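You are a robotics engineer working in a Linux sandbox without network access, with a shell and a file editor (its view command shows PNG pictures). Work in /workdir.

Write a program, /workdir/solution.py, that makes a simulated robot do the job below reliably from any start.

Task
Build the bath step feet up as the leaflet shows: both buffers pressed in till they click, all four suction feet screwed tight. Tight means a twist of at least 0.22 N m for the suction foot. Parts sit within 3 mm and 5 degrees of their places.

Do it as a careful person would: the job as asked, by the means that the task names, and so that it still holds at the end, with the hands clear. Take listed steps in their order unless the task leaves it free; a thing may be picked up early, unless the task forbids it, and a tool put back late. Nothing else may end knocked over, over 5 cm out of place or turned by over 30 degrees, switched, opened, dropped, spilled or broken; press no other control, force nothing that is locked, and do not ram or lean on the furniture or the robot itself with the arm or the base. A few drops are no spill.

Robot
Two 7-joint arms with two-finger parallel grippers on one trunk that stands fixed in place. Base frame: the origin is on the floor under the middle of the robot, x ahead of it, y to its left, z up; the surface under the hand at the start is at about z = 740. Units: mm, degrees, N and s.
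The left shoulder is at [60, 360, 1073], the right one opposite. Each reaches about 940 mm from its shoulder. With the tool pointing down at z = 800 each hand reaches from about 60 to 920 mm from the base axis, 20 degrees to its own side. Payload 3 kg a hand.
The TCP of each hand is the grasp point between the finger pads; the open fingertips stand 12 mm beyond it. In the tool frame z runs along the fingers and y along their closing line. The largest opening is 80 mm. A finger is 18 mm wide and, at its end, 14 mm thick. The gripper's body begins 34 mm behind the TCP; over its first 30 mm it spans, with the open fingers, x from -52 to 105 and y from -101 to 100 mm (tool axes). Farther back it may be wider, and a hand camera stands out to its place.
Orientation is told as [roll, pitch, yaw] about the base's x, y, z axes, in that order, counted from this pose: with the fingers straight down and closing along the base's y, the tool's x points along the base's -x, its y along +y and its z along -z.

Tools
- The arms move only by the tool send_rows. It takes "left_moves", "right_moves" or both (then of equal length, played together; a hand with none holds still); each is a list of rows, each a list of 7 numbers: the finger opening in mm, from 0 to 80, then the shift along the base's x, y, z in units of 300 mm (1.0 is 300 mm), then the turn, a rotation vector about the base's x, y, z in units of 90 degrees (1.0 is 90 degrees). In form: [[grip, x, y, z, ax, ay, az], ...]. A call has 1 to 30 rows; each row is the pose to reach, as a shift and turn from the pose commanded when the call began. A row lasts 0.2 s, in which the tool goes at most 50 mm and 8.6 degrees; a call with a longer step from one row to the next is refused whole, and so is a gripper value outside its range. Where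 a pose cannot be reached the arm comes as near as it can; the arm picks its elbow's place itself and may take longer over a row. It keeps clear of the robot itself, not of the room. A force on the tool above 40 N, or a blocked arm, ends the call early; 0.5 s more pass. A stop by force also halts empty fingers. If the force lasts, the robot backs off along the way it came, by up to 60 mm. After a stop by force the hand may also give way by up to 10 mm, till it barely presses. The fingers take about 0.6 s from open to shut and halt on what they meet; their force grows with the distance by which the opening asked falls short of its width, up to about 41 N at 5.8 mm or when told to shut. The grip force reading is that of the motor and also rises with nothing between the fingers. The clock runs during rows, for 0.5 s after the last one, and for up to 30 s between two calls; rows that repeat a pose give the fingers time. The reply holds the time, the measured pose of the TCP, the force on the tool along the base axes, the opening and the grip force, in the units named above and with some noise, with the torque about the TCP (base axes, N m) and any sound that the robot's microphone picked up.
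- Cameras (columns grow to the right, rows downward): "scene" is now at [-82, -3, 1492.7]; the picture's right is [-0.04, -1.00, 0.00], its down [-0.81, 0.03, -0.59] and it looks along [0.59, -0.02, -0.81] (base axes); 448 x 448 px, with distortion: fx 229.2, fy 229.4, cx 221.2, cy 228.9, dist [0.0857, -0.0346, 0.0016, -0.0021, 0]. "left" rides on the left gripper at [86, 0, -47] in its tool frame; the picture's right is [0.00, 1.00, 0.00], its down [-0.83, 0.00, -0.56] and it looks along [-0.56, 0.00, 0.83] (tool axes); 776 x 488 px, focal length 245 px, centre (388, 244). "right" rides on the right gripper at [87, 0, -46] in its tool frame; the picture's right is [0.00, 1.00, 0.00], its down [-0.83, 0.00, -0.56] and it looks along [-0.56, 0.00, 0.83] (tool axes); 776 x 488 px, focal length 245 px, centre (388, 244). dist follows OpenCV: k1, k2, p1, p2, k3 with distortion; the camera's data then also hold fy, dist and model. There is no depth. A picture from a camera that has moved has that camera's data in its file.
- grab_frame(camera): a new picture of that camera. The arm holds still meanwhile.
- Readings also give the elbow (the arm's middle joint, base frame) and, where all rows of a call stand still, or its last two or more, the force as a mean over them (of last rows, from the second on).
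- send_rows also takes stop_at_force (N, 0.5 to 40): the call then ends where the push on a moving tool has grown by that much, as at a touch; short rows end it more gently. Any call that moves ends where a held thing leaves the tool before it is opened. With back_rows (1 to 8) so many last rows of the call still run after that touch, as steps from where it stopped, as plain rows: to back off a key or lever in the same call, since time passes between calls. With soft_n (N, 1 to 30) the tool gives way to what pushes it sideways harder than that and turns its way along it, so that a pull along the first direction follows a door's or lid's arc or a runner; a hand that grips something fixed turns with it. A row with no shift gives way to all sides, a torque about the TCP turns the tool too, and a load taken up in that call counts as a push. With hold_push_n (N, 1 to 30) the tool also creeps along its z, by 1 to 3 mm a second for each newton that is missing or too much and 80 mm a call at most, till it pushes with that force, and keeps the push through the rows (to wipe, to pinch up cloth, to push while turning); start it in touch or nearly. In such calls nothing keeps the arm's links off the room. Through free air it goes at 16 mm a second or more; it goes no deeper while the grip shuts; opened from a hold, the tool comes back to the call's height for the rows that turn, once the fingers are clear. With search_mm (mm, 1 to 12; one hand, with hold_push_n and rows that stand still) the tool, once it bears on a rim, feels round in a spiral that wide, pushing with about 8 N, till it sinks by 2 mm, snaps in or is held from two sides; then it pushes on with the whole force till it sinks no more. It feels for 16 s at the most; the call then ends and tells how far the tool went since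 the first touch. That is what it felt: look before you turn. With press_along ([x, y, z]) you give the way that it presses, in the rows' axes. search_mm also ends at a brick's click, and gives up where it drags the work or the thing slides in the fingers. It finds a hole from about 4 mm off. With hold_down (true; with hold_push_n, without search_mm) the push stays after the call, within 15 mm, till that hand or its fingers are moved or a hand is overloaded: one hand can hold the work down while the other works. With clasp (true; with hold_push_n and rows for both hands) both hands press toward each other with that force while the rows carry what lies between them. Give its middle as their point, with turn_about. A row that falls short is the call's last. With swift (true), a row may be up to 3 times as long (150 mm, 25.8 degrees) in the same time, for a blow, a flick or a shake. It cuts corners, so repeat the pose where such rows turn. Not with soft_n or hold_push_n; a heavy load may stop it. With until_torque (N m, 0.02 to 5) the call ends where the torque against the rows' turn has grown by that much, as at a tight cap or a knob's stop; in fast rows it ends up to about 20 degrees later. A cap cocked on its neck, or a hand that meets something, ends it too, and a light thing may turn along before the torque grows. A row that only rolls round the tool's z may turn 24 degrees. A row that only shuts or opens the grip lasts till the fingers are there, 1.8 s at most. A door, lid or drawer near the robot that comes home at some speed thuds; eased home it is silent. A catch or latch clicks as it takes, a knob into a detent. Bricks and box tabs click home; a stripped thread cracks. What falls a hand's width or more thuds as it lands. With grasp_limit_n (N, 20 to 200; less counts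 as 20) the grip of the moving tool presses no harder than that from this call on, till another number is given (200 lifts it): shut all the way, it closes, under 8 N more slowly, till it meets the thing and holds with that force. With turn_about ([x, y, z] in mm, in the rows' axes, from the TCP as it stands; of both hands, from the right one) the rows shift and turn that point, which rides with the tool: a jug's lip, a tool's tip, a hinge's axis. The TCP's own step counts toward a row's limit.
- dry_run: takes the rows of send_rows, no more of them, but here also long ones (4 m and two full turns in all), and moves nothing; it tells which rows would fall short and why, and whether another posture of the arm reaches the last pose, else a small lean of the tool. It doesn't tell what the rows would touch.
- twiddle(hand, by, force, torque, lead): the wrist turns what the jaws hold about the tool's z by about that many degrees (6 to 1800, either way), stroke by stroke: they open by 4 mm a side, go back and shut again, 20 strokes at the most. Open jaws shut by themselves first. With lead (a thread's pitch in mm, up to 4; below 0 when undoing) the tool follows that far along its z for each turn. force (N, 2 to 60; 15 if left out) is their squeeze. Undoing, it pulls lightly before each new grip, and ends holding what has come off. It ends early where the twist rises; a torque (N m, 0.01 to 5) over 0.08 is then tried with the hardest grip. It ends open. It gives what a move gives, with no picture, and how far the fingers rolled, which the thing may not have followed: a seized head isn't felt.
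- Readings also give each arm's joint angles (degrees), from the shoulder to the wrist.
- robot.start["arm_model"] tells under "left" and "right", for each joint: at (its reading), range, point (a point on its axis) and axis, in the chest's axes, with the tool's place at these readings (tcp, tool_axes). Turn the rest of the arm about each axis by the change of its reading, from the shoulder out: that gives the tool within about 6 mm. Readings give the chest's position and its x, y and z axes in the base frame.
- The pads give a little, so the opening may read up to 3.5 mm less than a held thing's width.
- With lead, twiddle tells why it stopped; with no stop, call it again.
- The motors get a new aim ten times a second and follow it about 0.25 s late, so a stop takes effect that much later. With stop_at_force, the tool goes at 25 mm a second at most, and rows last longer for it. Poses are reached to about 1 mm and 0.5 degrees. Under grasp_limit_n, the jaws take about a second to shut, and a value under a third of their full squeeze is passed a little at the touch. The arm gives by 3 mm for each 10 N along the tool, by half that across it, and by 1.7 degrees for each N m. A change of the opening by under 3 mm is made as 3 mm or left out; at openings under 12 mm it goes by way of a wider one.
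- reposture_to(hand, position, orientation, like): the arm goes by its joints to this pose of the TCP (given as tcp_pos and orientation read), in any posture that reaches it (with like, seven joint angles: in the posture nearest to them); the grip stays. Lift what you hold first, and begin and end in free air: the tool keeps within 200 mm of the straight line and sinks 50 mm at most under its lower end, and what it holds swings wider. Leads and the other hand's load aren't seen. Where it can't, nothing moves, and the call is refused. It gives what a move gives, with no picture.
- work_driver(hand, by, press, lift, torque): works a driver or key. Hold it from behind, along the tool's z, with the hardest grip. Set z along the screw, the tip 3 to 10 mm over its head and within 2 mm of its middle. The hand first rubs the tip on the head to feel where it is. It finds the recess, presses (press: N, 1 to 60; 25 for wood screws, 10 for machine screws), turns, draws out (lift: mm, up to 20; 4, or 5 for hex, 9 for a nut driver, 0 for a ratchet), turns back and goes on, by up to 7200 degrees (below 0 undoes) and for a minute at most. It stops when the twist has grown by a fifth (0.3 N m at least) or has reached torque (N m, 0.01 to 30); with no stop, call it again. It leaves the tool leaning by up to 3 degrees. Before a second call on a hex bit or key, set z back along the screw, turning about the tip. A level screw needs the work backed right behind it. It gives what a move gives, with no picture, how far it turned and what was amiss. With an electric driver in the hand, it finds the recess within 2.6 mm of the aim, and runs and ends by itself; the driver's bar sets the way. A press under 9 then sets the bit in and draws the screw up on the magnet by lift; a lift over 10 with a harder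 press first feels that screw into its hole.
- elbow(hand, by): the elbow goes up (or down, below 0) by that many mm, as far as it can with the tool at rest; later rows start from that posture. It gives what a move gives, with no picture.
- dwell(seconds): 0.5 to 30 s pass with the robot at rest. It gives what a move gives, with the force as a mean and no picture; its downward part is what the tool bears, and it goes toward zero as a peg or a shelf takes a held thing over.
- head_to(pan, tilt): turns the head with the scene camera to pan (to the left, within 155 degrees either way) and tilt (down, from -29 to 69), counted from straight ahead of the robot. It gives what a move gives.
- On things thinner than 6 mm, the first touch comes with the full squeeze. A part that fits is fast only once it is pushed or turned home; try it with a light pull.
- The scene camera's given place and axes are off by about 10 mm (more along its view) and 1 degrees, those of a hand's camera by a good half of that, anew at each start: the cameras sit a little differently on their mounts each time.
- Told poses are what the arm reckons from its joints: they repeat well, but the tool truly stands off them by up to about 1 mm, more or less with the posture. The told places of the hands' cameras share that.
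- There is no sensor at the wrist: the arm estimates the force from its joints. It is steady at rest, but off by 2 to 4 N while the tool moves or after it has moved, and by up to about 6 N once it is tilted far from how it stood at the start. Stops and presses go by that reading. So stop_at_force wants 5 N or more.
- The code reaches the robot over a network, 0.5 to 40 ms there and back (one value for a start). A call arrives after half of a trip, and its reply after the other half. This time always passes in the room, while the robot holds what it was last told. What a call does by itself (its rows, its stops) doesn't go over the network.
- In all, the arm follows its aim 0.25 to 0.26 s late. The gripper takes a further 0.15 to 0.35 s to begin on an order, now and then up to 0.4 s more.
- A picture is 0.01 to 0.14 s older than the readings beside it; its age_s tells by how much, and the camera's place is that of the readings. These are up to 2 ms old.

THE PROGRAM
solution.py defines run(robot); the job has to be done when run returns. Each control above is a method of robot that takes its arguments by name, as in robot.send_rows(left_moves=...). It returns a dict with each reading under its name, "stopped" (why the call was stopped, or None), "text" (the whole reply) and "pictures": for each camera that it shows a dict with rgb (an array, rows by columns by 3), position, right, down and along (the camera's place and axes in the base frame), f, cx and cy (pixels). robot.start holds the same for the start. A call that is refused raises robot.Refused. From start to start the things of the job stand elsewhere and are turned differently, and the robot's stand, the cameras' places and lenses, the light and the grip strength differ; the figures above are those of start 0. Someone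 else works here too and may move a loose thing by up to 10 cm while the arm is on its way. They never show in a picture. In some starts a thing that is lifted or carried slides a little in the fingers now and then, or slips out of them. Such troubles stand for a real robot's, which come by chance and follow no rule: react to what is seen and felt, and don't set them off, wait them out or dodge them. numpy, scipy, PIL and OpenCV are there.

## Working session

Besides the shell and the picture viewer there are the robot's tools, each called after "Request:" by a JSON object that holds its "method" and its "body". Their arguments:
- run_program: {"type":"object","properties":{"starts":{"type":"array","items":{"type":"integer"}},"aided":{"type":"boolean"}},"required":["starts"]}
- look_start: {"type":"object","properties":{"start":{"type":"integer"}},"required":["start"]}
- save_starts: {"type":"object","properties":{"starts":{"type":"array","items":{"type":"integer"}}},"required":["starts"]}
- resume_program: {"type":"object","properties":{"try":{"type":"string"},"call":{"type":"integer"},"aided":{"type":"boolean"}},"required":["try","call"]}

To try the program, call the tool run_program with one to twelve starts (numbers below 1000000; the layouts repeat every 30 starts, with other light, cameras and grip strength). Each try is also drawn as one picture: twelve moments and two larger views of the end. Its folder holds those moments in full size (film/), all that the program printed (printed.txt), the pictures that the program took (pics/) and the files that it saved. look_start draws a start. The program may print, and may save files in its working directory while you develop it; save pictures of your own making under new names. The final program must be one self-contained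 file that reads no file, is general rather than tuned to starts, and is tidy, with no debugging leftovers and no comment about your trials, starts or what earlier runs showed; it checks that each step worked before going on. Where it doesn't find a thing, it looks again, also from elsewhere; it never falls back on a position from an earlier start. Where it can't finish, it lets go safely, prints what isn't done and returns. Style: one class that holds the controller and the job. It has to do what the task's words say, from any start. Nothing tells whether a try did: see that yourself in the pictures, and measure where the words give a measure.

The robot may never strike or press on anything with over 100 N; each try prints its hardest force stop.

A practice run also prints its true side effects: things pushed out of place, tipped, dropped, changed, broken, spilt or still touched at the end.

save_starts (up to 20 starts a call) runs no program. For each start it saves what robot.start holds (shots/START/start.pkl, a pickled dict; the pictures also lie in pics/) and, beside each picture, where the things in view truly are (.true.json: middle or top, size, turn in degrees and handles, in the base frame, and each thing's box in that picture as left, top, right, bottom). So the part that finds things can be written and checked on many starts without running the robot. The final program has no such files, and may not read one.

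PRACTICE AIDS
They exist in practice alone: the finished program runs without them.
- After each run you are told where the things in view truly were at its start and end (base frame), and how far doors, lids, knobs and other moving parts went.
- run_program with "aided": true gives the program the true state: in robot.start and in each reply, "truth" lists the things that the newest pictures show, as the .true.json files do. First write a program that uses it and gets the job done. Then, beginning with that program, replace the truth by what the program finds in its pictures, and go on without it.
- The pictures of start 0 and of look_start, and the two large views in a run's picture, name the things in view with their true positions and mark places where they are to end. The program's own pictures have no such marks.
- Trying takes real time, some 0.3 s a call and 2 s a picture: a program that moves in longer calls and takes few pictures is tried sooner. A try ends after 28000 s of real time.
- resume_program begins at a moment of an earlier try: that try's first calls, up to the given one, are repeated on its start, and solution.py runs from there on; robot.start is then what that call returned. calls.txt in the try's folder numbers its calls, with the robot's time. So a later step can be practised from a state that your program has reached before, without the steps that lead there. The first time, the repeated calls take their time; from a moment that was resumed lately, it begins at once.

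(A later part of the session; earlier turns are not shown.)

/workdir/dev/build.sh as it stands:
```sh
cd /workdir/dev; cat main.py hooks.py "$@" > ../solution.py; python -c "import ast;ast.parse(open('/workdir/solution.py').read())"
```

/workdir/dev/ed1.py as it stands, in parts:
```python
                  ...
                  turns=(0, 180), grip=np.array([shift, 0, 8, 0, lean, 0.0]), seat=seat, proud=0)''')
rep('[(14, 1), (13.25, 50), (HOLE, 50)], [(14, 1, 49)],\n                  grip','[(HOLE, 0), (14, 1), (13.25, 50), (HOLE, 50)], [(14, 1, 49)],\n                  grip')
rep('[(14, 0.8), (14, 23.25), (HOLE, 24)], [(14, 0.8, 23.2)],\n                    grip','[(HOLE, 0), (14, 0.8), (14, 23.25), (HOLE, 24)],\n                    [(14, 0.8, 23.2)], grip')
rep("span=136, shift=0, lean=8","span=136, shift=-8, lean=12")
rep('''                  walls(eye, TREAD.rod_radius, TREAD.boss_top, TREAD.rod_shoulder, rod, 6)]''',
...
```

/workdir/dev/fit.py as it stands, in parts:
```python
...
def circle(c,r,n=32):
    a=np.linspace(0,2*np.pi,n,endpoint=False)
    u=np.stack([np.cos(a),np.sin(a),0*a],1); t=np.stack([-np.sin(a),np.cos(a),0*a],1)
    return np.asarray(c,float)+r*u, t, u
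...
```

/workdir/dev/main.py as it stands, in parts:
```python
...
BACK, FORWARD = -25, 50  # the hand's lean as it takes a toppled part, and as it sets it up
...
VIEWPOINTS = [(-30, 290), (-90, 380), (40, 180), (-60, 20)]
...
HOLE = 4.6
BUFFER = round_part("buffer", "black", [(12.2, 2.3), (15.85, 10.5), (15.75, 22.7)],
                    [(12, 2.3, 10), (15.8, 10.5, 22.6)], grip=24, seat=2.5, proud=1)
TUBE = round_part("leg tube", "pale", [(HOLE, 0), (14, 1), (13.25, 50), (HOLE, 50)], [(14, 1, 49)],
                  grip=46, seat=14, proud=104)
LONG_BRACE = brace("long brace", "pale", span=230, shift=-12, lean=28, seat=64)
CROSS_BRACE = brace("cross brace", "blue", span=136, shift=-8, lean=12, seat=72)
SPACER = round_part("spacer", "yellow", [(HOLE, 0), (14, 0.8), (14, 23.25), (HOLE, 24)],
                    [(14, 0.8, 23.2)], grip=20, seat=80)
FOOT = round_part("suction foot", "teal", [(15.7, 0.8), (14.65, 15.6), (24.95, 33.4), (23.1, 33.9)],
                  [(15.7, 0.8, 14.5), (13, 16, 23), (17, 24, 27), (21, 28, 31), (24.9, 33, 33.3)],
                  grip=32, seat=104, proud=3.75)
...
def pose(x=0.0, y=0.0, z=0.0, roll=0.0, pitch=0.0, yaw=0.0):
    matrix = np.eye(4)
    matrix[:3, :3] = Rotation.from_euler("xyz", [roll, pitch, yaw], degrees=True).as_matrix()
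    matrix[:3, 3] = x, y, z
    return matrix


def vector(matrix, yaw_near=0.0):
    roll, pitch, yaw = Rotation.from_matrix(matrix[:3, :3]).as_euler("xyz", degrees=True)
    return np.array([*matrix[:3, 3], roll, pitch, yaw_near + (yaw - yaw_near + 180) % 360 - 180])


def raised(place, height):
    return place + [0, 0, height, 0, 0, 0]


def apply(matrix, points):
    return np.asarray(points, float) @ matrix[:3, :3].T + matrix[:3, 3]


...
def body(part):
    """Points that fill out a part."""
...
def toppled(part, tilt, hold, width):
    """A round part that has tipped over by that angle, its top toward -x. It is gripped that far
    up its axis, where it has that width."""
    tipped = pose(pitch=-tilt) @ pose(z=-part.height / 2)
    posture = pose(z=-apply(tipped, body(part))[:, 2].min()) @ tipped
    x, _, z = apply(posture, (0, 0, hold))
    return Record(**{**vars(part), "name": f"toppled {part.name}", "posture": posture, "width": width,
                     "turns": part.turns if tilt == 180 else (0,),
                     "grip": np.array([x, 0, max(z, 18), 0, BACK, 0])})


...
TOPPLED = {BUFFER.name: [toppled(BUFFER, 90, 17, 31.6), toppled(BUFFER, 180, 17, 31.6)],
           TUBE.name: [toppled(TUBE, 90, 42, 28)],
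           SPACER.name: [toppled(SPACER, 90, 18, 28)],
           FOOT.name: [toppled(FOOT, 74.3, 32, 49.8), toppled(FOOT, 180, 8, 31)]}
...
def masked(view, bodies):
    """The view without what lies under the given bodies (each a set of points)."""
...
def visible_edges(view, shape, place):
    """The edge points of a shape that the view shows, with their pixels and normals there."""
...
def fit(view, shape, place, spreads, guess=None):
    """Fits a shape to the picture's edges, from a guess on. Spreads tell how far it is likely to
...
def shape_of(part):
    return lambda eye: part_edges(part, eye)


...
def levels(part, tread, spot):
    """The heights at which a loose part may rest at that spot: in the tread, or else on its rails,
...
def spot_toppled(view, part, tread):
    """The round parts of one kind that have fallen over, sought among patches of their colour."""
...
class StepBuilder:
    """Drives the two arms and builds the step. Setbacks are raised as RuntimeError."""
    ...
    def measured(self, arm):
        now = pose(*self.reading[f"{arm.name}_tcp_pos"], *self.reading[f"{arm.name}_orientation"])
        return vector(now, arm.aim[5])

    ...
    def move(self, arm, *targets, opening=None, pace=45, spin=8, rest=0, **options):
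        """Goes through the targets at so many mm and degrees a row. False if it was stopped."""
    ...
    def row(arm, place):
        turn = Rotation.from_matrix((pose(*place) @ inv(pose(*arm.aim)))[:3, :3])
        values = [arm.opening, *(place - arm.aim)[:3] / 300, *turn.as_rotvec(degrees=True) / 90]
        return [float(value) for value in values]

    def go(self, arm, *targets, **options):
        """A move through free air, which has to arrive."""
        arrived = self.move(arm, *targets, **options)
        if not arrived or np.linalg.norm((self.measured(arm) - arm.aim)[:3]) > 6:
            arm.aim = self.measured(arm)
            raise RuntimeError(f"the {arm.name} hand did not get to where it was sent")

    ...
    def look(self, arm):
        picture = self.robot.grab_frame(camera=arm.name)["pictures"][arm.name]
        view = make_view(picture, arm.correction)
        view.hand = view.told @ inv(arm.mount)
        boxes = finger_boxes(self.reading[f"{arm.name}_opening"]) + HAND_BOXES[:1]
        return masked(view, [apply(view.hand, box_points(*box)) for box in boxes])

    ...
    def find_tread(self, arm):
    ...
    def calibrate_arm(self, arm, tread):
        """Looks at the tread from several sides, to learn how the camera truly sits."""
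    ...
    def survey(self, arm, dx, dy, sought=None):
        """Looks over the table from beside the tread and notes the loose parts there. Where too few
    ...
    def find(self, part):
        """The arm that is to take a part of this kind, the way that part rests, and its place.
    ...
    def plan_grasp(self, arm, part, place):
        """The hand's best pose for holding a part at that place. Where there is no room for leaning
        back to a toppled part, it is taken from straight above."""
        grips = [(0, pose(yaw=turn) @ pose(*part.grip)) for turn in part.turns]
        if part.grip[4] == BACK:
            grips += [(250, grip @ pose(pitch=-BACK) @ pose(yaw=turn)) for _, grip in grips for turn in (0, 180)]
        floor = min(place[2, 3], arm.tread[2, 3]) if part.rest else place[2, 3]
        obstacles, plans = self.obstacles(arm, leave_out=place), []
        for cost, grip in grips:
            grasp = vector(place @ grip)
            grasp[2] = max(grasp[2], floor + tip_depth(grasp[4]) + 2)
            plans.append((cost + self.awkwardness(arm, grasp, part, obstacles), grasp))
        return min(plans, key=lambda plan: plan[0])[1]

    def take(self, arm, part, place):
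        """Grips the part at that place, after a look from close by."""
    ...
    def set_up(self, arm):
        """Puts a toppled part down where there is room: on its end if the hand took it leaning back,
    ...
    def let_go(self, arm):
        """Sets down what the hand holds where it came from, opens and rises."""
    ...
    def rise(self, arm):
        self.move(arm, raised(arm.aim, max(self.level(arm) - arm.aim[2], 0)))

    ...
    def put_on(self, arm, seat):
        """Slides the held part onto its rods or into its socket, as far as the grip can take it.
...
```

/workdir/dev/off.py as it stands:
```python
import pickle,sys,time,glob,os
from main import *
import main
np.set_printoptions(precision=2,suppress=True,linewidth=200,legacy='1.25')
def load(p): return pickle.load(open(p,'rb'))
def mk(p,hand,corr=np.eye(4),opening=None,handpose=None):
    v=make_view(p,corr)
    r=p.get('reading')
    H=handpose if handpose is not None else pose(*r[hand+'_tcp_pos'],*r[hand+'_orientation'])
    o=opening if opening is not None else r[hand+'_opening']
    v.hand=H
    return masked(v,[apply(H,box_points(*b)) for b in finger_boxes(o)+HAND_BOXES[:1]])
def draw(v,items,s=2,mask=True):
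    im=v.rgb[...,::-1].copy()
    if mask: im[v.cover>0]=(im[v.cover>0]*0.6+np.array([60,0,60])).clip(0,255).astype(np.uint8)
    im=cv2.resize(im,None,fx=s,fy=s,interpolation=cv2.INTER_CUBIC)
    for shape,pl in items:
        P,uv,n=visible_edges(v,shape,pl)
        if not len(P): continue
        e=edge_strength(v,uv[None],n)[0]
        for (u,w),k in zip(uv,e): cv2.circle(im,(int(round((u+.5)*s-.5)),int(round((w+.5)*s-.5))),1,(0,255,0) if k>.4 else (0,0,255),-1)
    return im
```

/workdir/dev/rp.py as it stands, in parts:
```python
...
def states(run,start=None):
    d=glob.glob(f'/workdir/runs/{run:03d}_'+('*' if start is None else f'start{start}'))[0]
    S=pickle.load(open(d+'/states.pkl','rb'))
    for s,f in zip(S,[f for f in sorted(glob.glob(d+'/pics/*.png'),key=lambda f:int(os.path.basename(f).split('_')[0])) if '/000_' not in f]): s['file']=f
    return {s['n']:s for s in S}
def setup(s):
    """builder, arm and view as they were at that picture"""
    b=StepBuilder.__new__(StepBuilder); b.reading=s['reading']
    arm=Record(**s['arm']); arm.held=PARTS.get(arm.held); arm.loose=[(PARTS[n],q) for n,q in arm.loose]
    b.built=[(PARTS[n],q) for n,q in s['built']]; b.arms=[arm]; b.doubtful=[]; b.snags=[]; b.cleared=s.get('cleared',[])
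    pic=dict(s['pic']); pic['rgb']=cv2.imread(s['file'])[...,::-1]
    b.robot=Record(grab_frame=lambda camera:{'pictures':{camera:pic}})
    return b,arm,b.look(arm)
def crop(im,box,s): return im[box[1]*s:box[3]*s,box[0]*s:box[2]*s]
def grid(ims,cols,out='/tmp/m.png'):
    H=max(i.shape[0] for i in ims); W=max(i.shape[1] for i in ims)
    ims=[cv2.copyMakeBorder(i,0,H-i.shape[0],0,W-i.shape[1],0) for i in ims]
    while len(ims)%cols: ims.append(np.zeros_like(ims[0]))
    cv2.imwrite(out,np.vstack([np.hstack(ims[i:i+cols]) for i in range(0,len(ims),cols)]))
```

View /tmp/m.png

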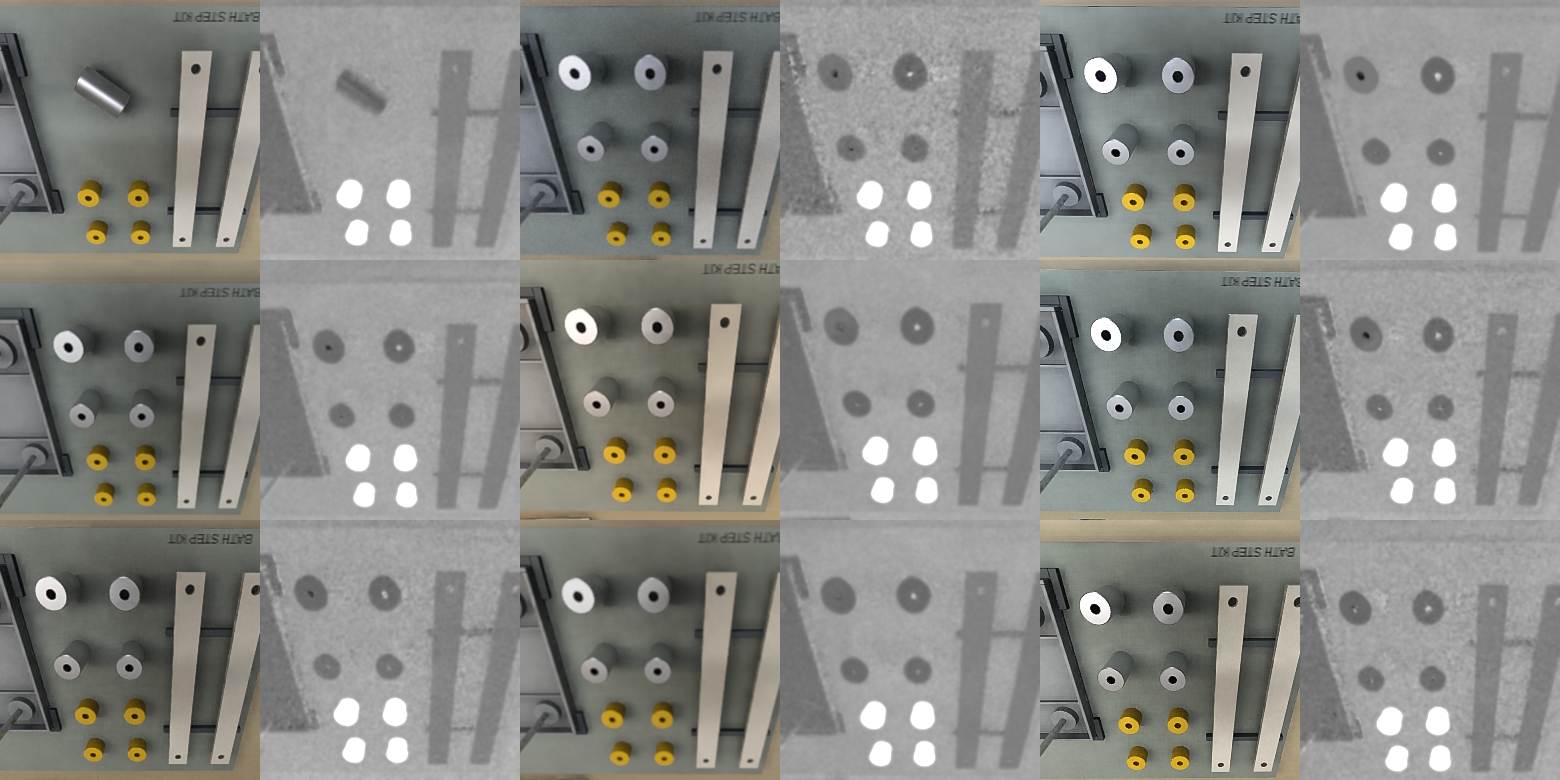

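```bash
cd /workdir/dev && cat > t18.py <<'E'
from rp import *
S=states(19,8); s=S[175]
print([t for t in s['truth'] if 'tube' in t['name']][0])
F=TOPPLED['leg tube'][0]; ims=[]
for n,s in S.items():
    if n<175 or s['arm']['name']!='left': continue
    b,arm,v=setup(s)
    g=pose(503,193,arm.tread[2,3],yaw=56)
    P,uv,nn=visible_edges(v,shape_of(F),g)
    if len(P)<20 or len(ims)>5: continue
    q,su=fit(v,shape_of(F),g,(5,5,0,0,0,10)); print(n,s['who'],np.round(arm.aim),vector(q),su,len(P))
    u,w=uv.mean(0).astype(int)
    im=draw(v,[(shape_of(F),q)],4); ims.append(crop(im,(max(u-60,0),max(w-50,0),u+60,w+50),4))
grid(ims,3)
E
python t18.py
```

```text
{'name': 'leg tube', 'centre': [503.0, 193.0, 766.0], 'size': [28.0, 28.0, 50.0], 'yaw': -35.0, 'tilt': 90, 'foot_top_z': [747.0, 786.0]}
175 survey<find [530. 244. 987.   0.   0.   0.] [502.95 191.73 751.97   0.     0.    55.16] 0.4311278003439125 100
181 survey<find [470. 334. 987.   0.   0.   0.] [502.24 190.66 751.97   0.     0.    54.92] 0.38241777293041246 111
187 survey<find [530. 244. 987.   0.   0.   0.] [502.99 191.72 751.97   0.     0.    55.19] 0.4396547389557907 100
193 survey<find [470. 334. 987.   0.   0.   0.] [502.48 190.88 751.97   0.     0.    54.76] 0.3740157295938583 111
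199 survey<find [530. 244. 987.   0.   0.   0.] [502.95 191.65 751.97   0.     0.    55.33] 0.44785518567542937 100
205 survey<find [470. 334. 987.   0.   0.   0.] [502.36 190.88 751.97   0.     0.    54.83] 0.3762284548560189 111
```

View /tmp/m.png

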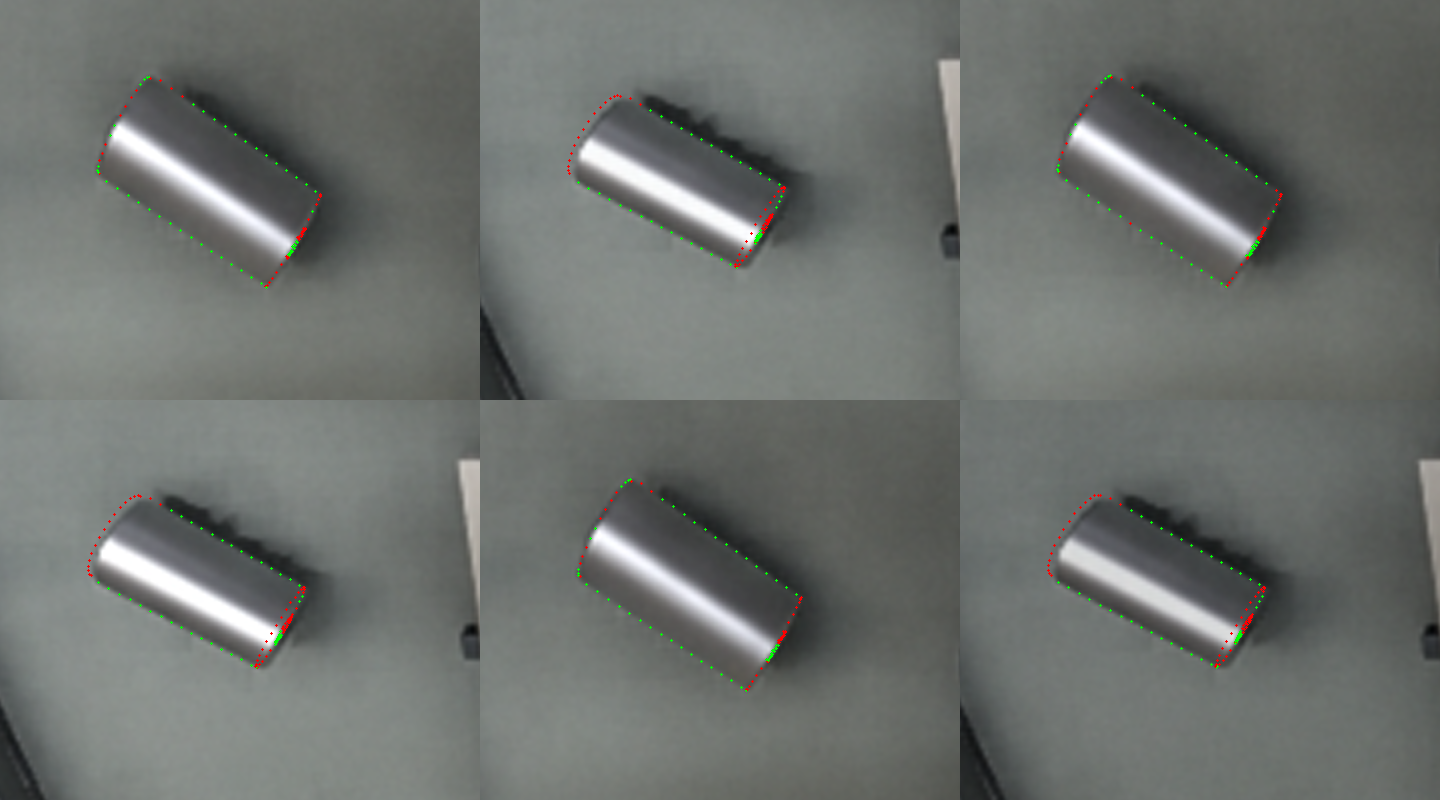

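```bash
cd /workdir/dev && python - <<'E'
s=open('main.py').read()
def rep(a,b,n=1):
    global s
    assert s.count(a)==n,(a,s.count(a))
    s=s.replace(a,b)
rep('[(HOLE, 0), (14, 1), (13.25, 50), (HOLE, 50)]','[(14, 1), (13.25, 50), (HOLE, 50)]')
rep('[(HOLE, 0), (14, 0.8), (14, 23.25), (HOLE, 24)],\n                    [(14, 0.8, 23.2)], grip','[(14, 0.8), (14, 23.25), (HOLE, 24)], [(14, 0.8, 23.2)],\n                    grip')
rep('''                     "turns": part.turns if tilt == 180 else (0,),
''','''                     "rings": [circle for circle in part.rings if circle[0] > HOLE],
                     "turns": part.turns if tilt == 180 else (0,),
''')
rep('''        if part.grip[4] == BACK:
            grips +=''','''        if part.grip[4] == BACK:
            ends = (0, 180) if part.colour in ("pale", "yellow") else (0,)
            grips = [(0, pose(yaw=end) @ grip) for _, grip in grips for end in ends]
            grips +=''')
open('main.py','w').write(s)
E
cat > hooks.py <<'E'


# ---- development hooks (not part of the final program)
import pickle, sys, time, traceback, builtins
np.set_printoptions(precision=2, suppress=True, linewidth=220, legacy='1.25')
STATES = []
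LOG = open('log.txt', 'w')
def log(*a): builtins.print(*a, file=LOG, flush=True)
def print(*a): log(*a); builtins.print(*a)
def _who(n=2):
    f = sys._getframe(n); names = []
    while f and len(names) < 2:
        if f.f_code.co_name not in ('move', 'go', 'fly', 'look', 'wrapped', '<lambda>', '<genexpr>', '<listcomp>', 'send_rows', 'grab_frame'): names.append(f.f_code.co_name)
        f = f.f_back
    return '<'.join(names)
def nm(p):
    if not p: return None
    for vs in TOPPLED.values():
        for k, v in enumerate(vs):
            if v is p: return f'{v.name}{k}'
    return p.name
class Spy:
    def __init__(s, robot): s.r = robot; s.start = robot.start; s.Refused = robot.Refused; s.n = 0; s.pics = 0; s.truth = None; s.picture = None
    def __getattr__(s, k): return getattr(s.r, k)
    def send_rows(s, **kw):
        r = s.r.send_rows(**kw); s.n += 1
        h = 'left' if 'left_moves' in kw else 'right'
        extra = [l.split('; the commanded')[0] for l in r['text'].split('\n') if "joints allow" not in l and not l.startswith(("stops so far", "clock", 'left_', 'right_', 'chest', 'head pan'))]
        extra = [e.replace('the force on the tool changed by as much as was asked', 'touch') for e in extra if e]
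        log(f"  #{s.n} t{r['clock']} {_who()} {h[0]} {r[h+'_tcp_pos']} {r[h+'_orientation']} F{r[h+'_ft_force']} T{r[h+'_wrist_torque']} o{r[h+'_opening']}".replace(', ', ' '), *extra)
        return r
    def grab_frame(s, camera):
        r = s.r.grab_frame(camera=camera); s.n += 1; s.pics += 1
        s.truth = r.get('truth')
        b = s.b; arm = [a for a in b.arms if a.name == camera][0]
        STATES.append(dict(n=s.n, who=_who(), arm={**vars(arm), 'held': nm(arm.held), 'loose': [(nm(p), q) for p, q in arm.loose]}, built=[(nm(p), q) for p, q in b.built],
                           cleared=list(b.cleared), reading={k: v for k, v in b.reading.items() if k not in ('pictures', 'arm_model', 'truth')}, truth=s.truth,
                           pic={k: v for k, v in r['pictures'][camera].items() if k != 'rgb'}))
        log(f"  #{s.n} PIC {s.pics} {_who()}")
        return r
_fit = fit
FITS = []
def fit(*a, **k):
    r = _fit(*a, **k); FITS.append(r[1]); return r
def _wrap(name, after):
    inner = getattr(StepBuilder, name)
    def wrapped(self, *a, **k):
        FITS.clear(); t = time.process_time()
        try: r = inner(self, *a, **k)
        except RuntimeError: log('*', name, 'FAILED', np.round(FITS[-4:], 2)); raise
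        log('*', name, after(self, r, *a), f'cpu{time.process_time()-t:.1f}')
        return r
    setattr(StepBuilder, name, wrapped)
def _truth(s, part, p):
    c = [t for t in s.robot.truth or [] if part.name.endswith(t['name'])]
    if not c: return ''
    t = min(c, key=lambda t: np.linalg.norm(np.array(t['centre']) - p)); return f"TRUE {t['centre']} yaw{t['yaw']} tilt{t['tilt']}"
_wrap('calibrate_arm', lambda s, r, arm, *a: (arm.name, vector(arm.correction), vector(arm.tread)))
_wrap('track_tread', lambda s, r, arm, v: (vector(r), np.round(FITS, 2)))
_wrap('track_held', lambda s, r, arm, v: (arm.held.name, vector(arm.in_hand), np.round(FITS, 2), apply(v.hand @ arm.in_hand, [0, 0, arm.held.height / 2]), _truth(s, arm.held, v.hand[:3, 3])))
_wrap('survey', lambda s, r, arm, *a: ' '.join(f"{nm(p)[:4] if 'topp' not in p.name else nm(p)}({q[0,3]:.0f},{q[1,3]:.0f})" for p, q in arm.loose))
_wrap('take', lambda s, r, arm, part, place: (nm(part), vector(place), vector(arm.in_hand), np.round(FITS, 2), _truth(s, part, place[:3, 3])))
_wrap('put_on', lambda s, r, arm, seat: (arm.held.name, 'over seat', round(r, 1)))
_wrap('start_brace', lambda s, r, *a: r)
_wrap('over_seat', lambda s, r, arm, part, seat: (part.name, r and round(r, 1), np.round(max(FITS), 2), np.round(FITS[0], 2)))
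_wrap('mount', lambda s, r, part, *a: f"=========== {part.name} {a} t={s.reading['clock']}")
def job(b): b.run()
def run(robot):
    spy = Spy(robot); spy.b = StepBuilder(spy)
    try: job(spy.b)
    except Exception: print(traceback.format_exc())
    finally: pickle.dump(STATES, open('states.pkl', 'wb'))
    print('BUILT', len(spy.b.built), 'clock', spy.b.reading['clock'])
E
python - <<'E'
import pickle
d={tuple(pickle.load(open(f'/workdir/shots/{k}/start.pkl','rb'))['left_tcp_pos']):k for k in range(20)}
open('/workdir/dev/which.py','w').write('\nWHICH = %r\ndef which(b): return WHICH[min(WHICH, key=lambda p: np.linalg.norm(np.subtract(p, b.robot.start["left_tcp_pos"])))]\n'%d)
print(len(d))
E
cat > x1.py <<'E'

def prepare(b):
    tread = b.find_tread(b.arms[0])
    for arm in b.arms:
        b.calibrate_arm(arm, tread); b.survey(arm, *VIEWPOINTS[0])
def braces(b):
    prepare(b)
    inner = StepBuilder.line_up
    offset = [np.zeros(6)]
    StepBuilder.line_up = lambda s, *a: inner(s, *a) + offset.pop() if offset else inner(s, *a)
    for part, seat in ((LONG_BRACE, pose(-68, 0, 64, yaw=90)), (CROSS_BRACE, pose(0, -115, 72))):
        for dx, dy, dyaw in ((0, 0, 0), (1.5, 0, 0), (0, -1.7, 0), (0, 0, 0.9), (-1.5, 2, -0.6)):
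            offset[:] = [np.array([dx, dy, 0, 0, 0, dyaw])]
            try:
                if not any(a.held for a in b.arms):
                    arm, seen, place = b.find(part); b.take(arm, seen, place)
                t = b.reading['clock']; log('OFFSET', dx, dy, dyaw)
                r = b.put_on(arm, seat)
                print(part.name[:5], dx, dy, dyaw, 'ok', round(r, 1), round(b.reading['clock'] - t), round(vector(arm.in_hand)[4], 1))
                b.move(arm, raised(arm.aim, 70), pace=15)
            except RuntimeError as e:
                print(part.name, dx, dy, dyaw, e); b.let_go(arm)
        b.let_go(arm)
def true_loose(b, arm, view, part):
    out = []
    for t in b.robot.truth:
        if t['name'] != part.name or t['tilt'] < 30: continue
        fallen = TOPPLED[part.name][-1 if t['tilt'] > 150 else 0]
        c = np.array(t['centre']); lv = levels(part, arm.tread, c)[0]
        fits = [fit(view, shape_of(fallen), pose(c[0], c[1], lv, yaw=h), (2, 2, 0, 0, 0, 10)) for h in range(0, 360, 10)]
        q, su = max(fits, key=lambda r: r[1]); out.append((fallen, q))
    return out
def drops(b, kinds):
    k = which(b); rng = np.random.default_rng(k)
    tread = b.find_tread(b.arms[0]); arm = b.arms[kinds[0] in (TUBE, SPACER)]
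    b.calibrate_arm(arm, tread); b.survey(arm, *VIEWPOINTS[0])
    todo = [(p, q) for kind in kinds for p, q in [(p, q) for p, q in arm.loose if p is kind][:2]]
    for j, (part, place) in enumerate(todo):
        try:
            b.take(arm, part, place); arm.held = None
            if j % 2 == 0:
                rows = [b.row(arm, raised(arm.aim, min(42 * (i + 1), 168))) for i in range(5)]
                for r in rows[1 + k % 2:]: r[0] = 70.0
                b.reading.update(b.robot.send_rows(**{arm.name + '_moves': rows})); arm.aim = b.measured(arm); arm.opening = 70
            else:
                b.go(arm, raised(arm.aim, 60))
                b.go(arm, arm.aim + [0, 0, -10, 0, 45 if part is TUBE else 70, 0] + np.r_[0, 0, 0 if part is TUBE else 20, 0, 0, 0]); b.move(arm, opening=70); b.rise(arm)
        except RuntimeError as e: print('drop', e); b.let_go(arm)
    for vp in VIEWPOINTS[::-1]: b.survey(arm, *vp)
    def state(): return [(t['name'][:6], t['centre'], t['tilt']) for t in b.robot.truth if t['tilt'] > 8]
    print('dropped', state())
    for k in range(6):
        view = b.look(arm)
        fallen = [f for kind in (TUBE, SPACER, BUFFER, FOOT) for f in true_loose(b, arm, view, kind)]
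        fallen = [f for f in fallen if arm.side * (f[1][1, 3] - arm.tread[1, 3]) > 0]
        if not fallen: break
        arm.loose += fallen
        seen, place = fallen[k % len(fallen)]
        try:
            b.take(arm, seen, place); g = arm.taken_from; b.set_up(arm); h = arm.aim; b.let_go(arm)
            print(nm(seen), g.round(), '->', h.round())
        except RuntimeError as e: print(nm(seen), e); b.let_go(arm)
        b.survey(arm, *VIEWPOINTS[0]); log('now', state())
    print('left', state())
def job(b):
    k = which(b)
    if k in (5, 0, 9): braces(b)
    else: drops(b, (TUBE, SPACER) if k % 2 else (BUFFER, FOOT))
E
sh build.sh which.py x1.py; python - <<'E'
import pickle,json,glob
s=pickle.load(open('/workdir/runs/019_start4/states.pkl','rb'))
print({t['name'] for x in s for t in x['truth']})
print([t for t in s[14]['truth'] if 'buff' in t['name']][:1])
for x in s[:16]: print(x['n'],x['who'],[t['name'] for t in x['truth'] if 'buff' in t['name']])
E
```

```text
20
{'spacer', 'suction foot', 'long brace', 'cross brace', 'leg tube'}
[]
3 find_tread<run []
5 calibrate_arm<run []
7 calibrate_arm<run []
9 calibrate_arm<run []
11 calibrate_arm<run []
13 survey<run []
16 calibrate_arm<run []
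18 calibrate_arm<run []
20 calibrate_arm<run []
22 calibrate_arm<run []
24 survey<run []
27 survey<find []
29 take<place []
33 take<place []
35 line_up<put_on []
48 over_seat<mount []
```

```bash
cd /workdir/dev && python - <<'E'
s=open('x1.py').read()
s=s.replace("        fallen = [f for f in fallen if arm.side","        if BUFFER in kinds: fallen += spot_toppled(masked(view, [apply(q, body(p)) for p, q in arm.loose]), BUFFER, arm.tread)[:max(0, 2 - sum(p is BUFFER for p, _ in arm.loose))]\n        fallen = [f for f in fallen if arm.side")
open('x1.py','w').write(s)
E
sh build.sh which.py x1.py
```

```text
(no output)
```

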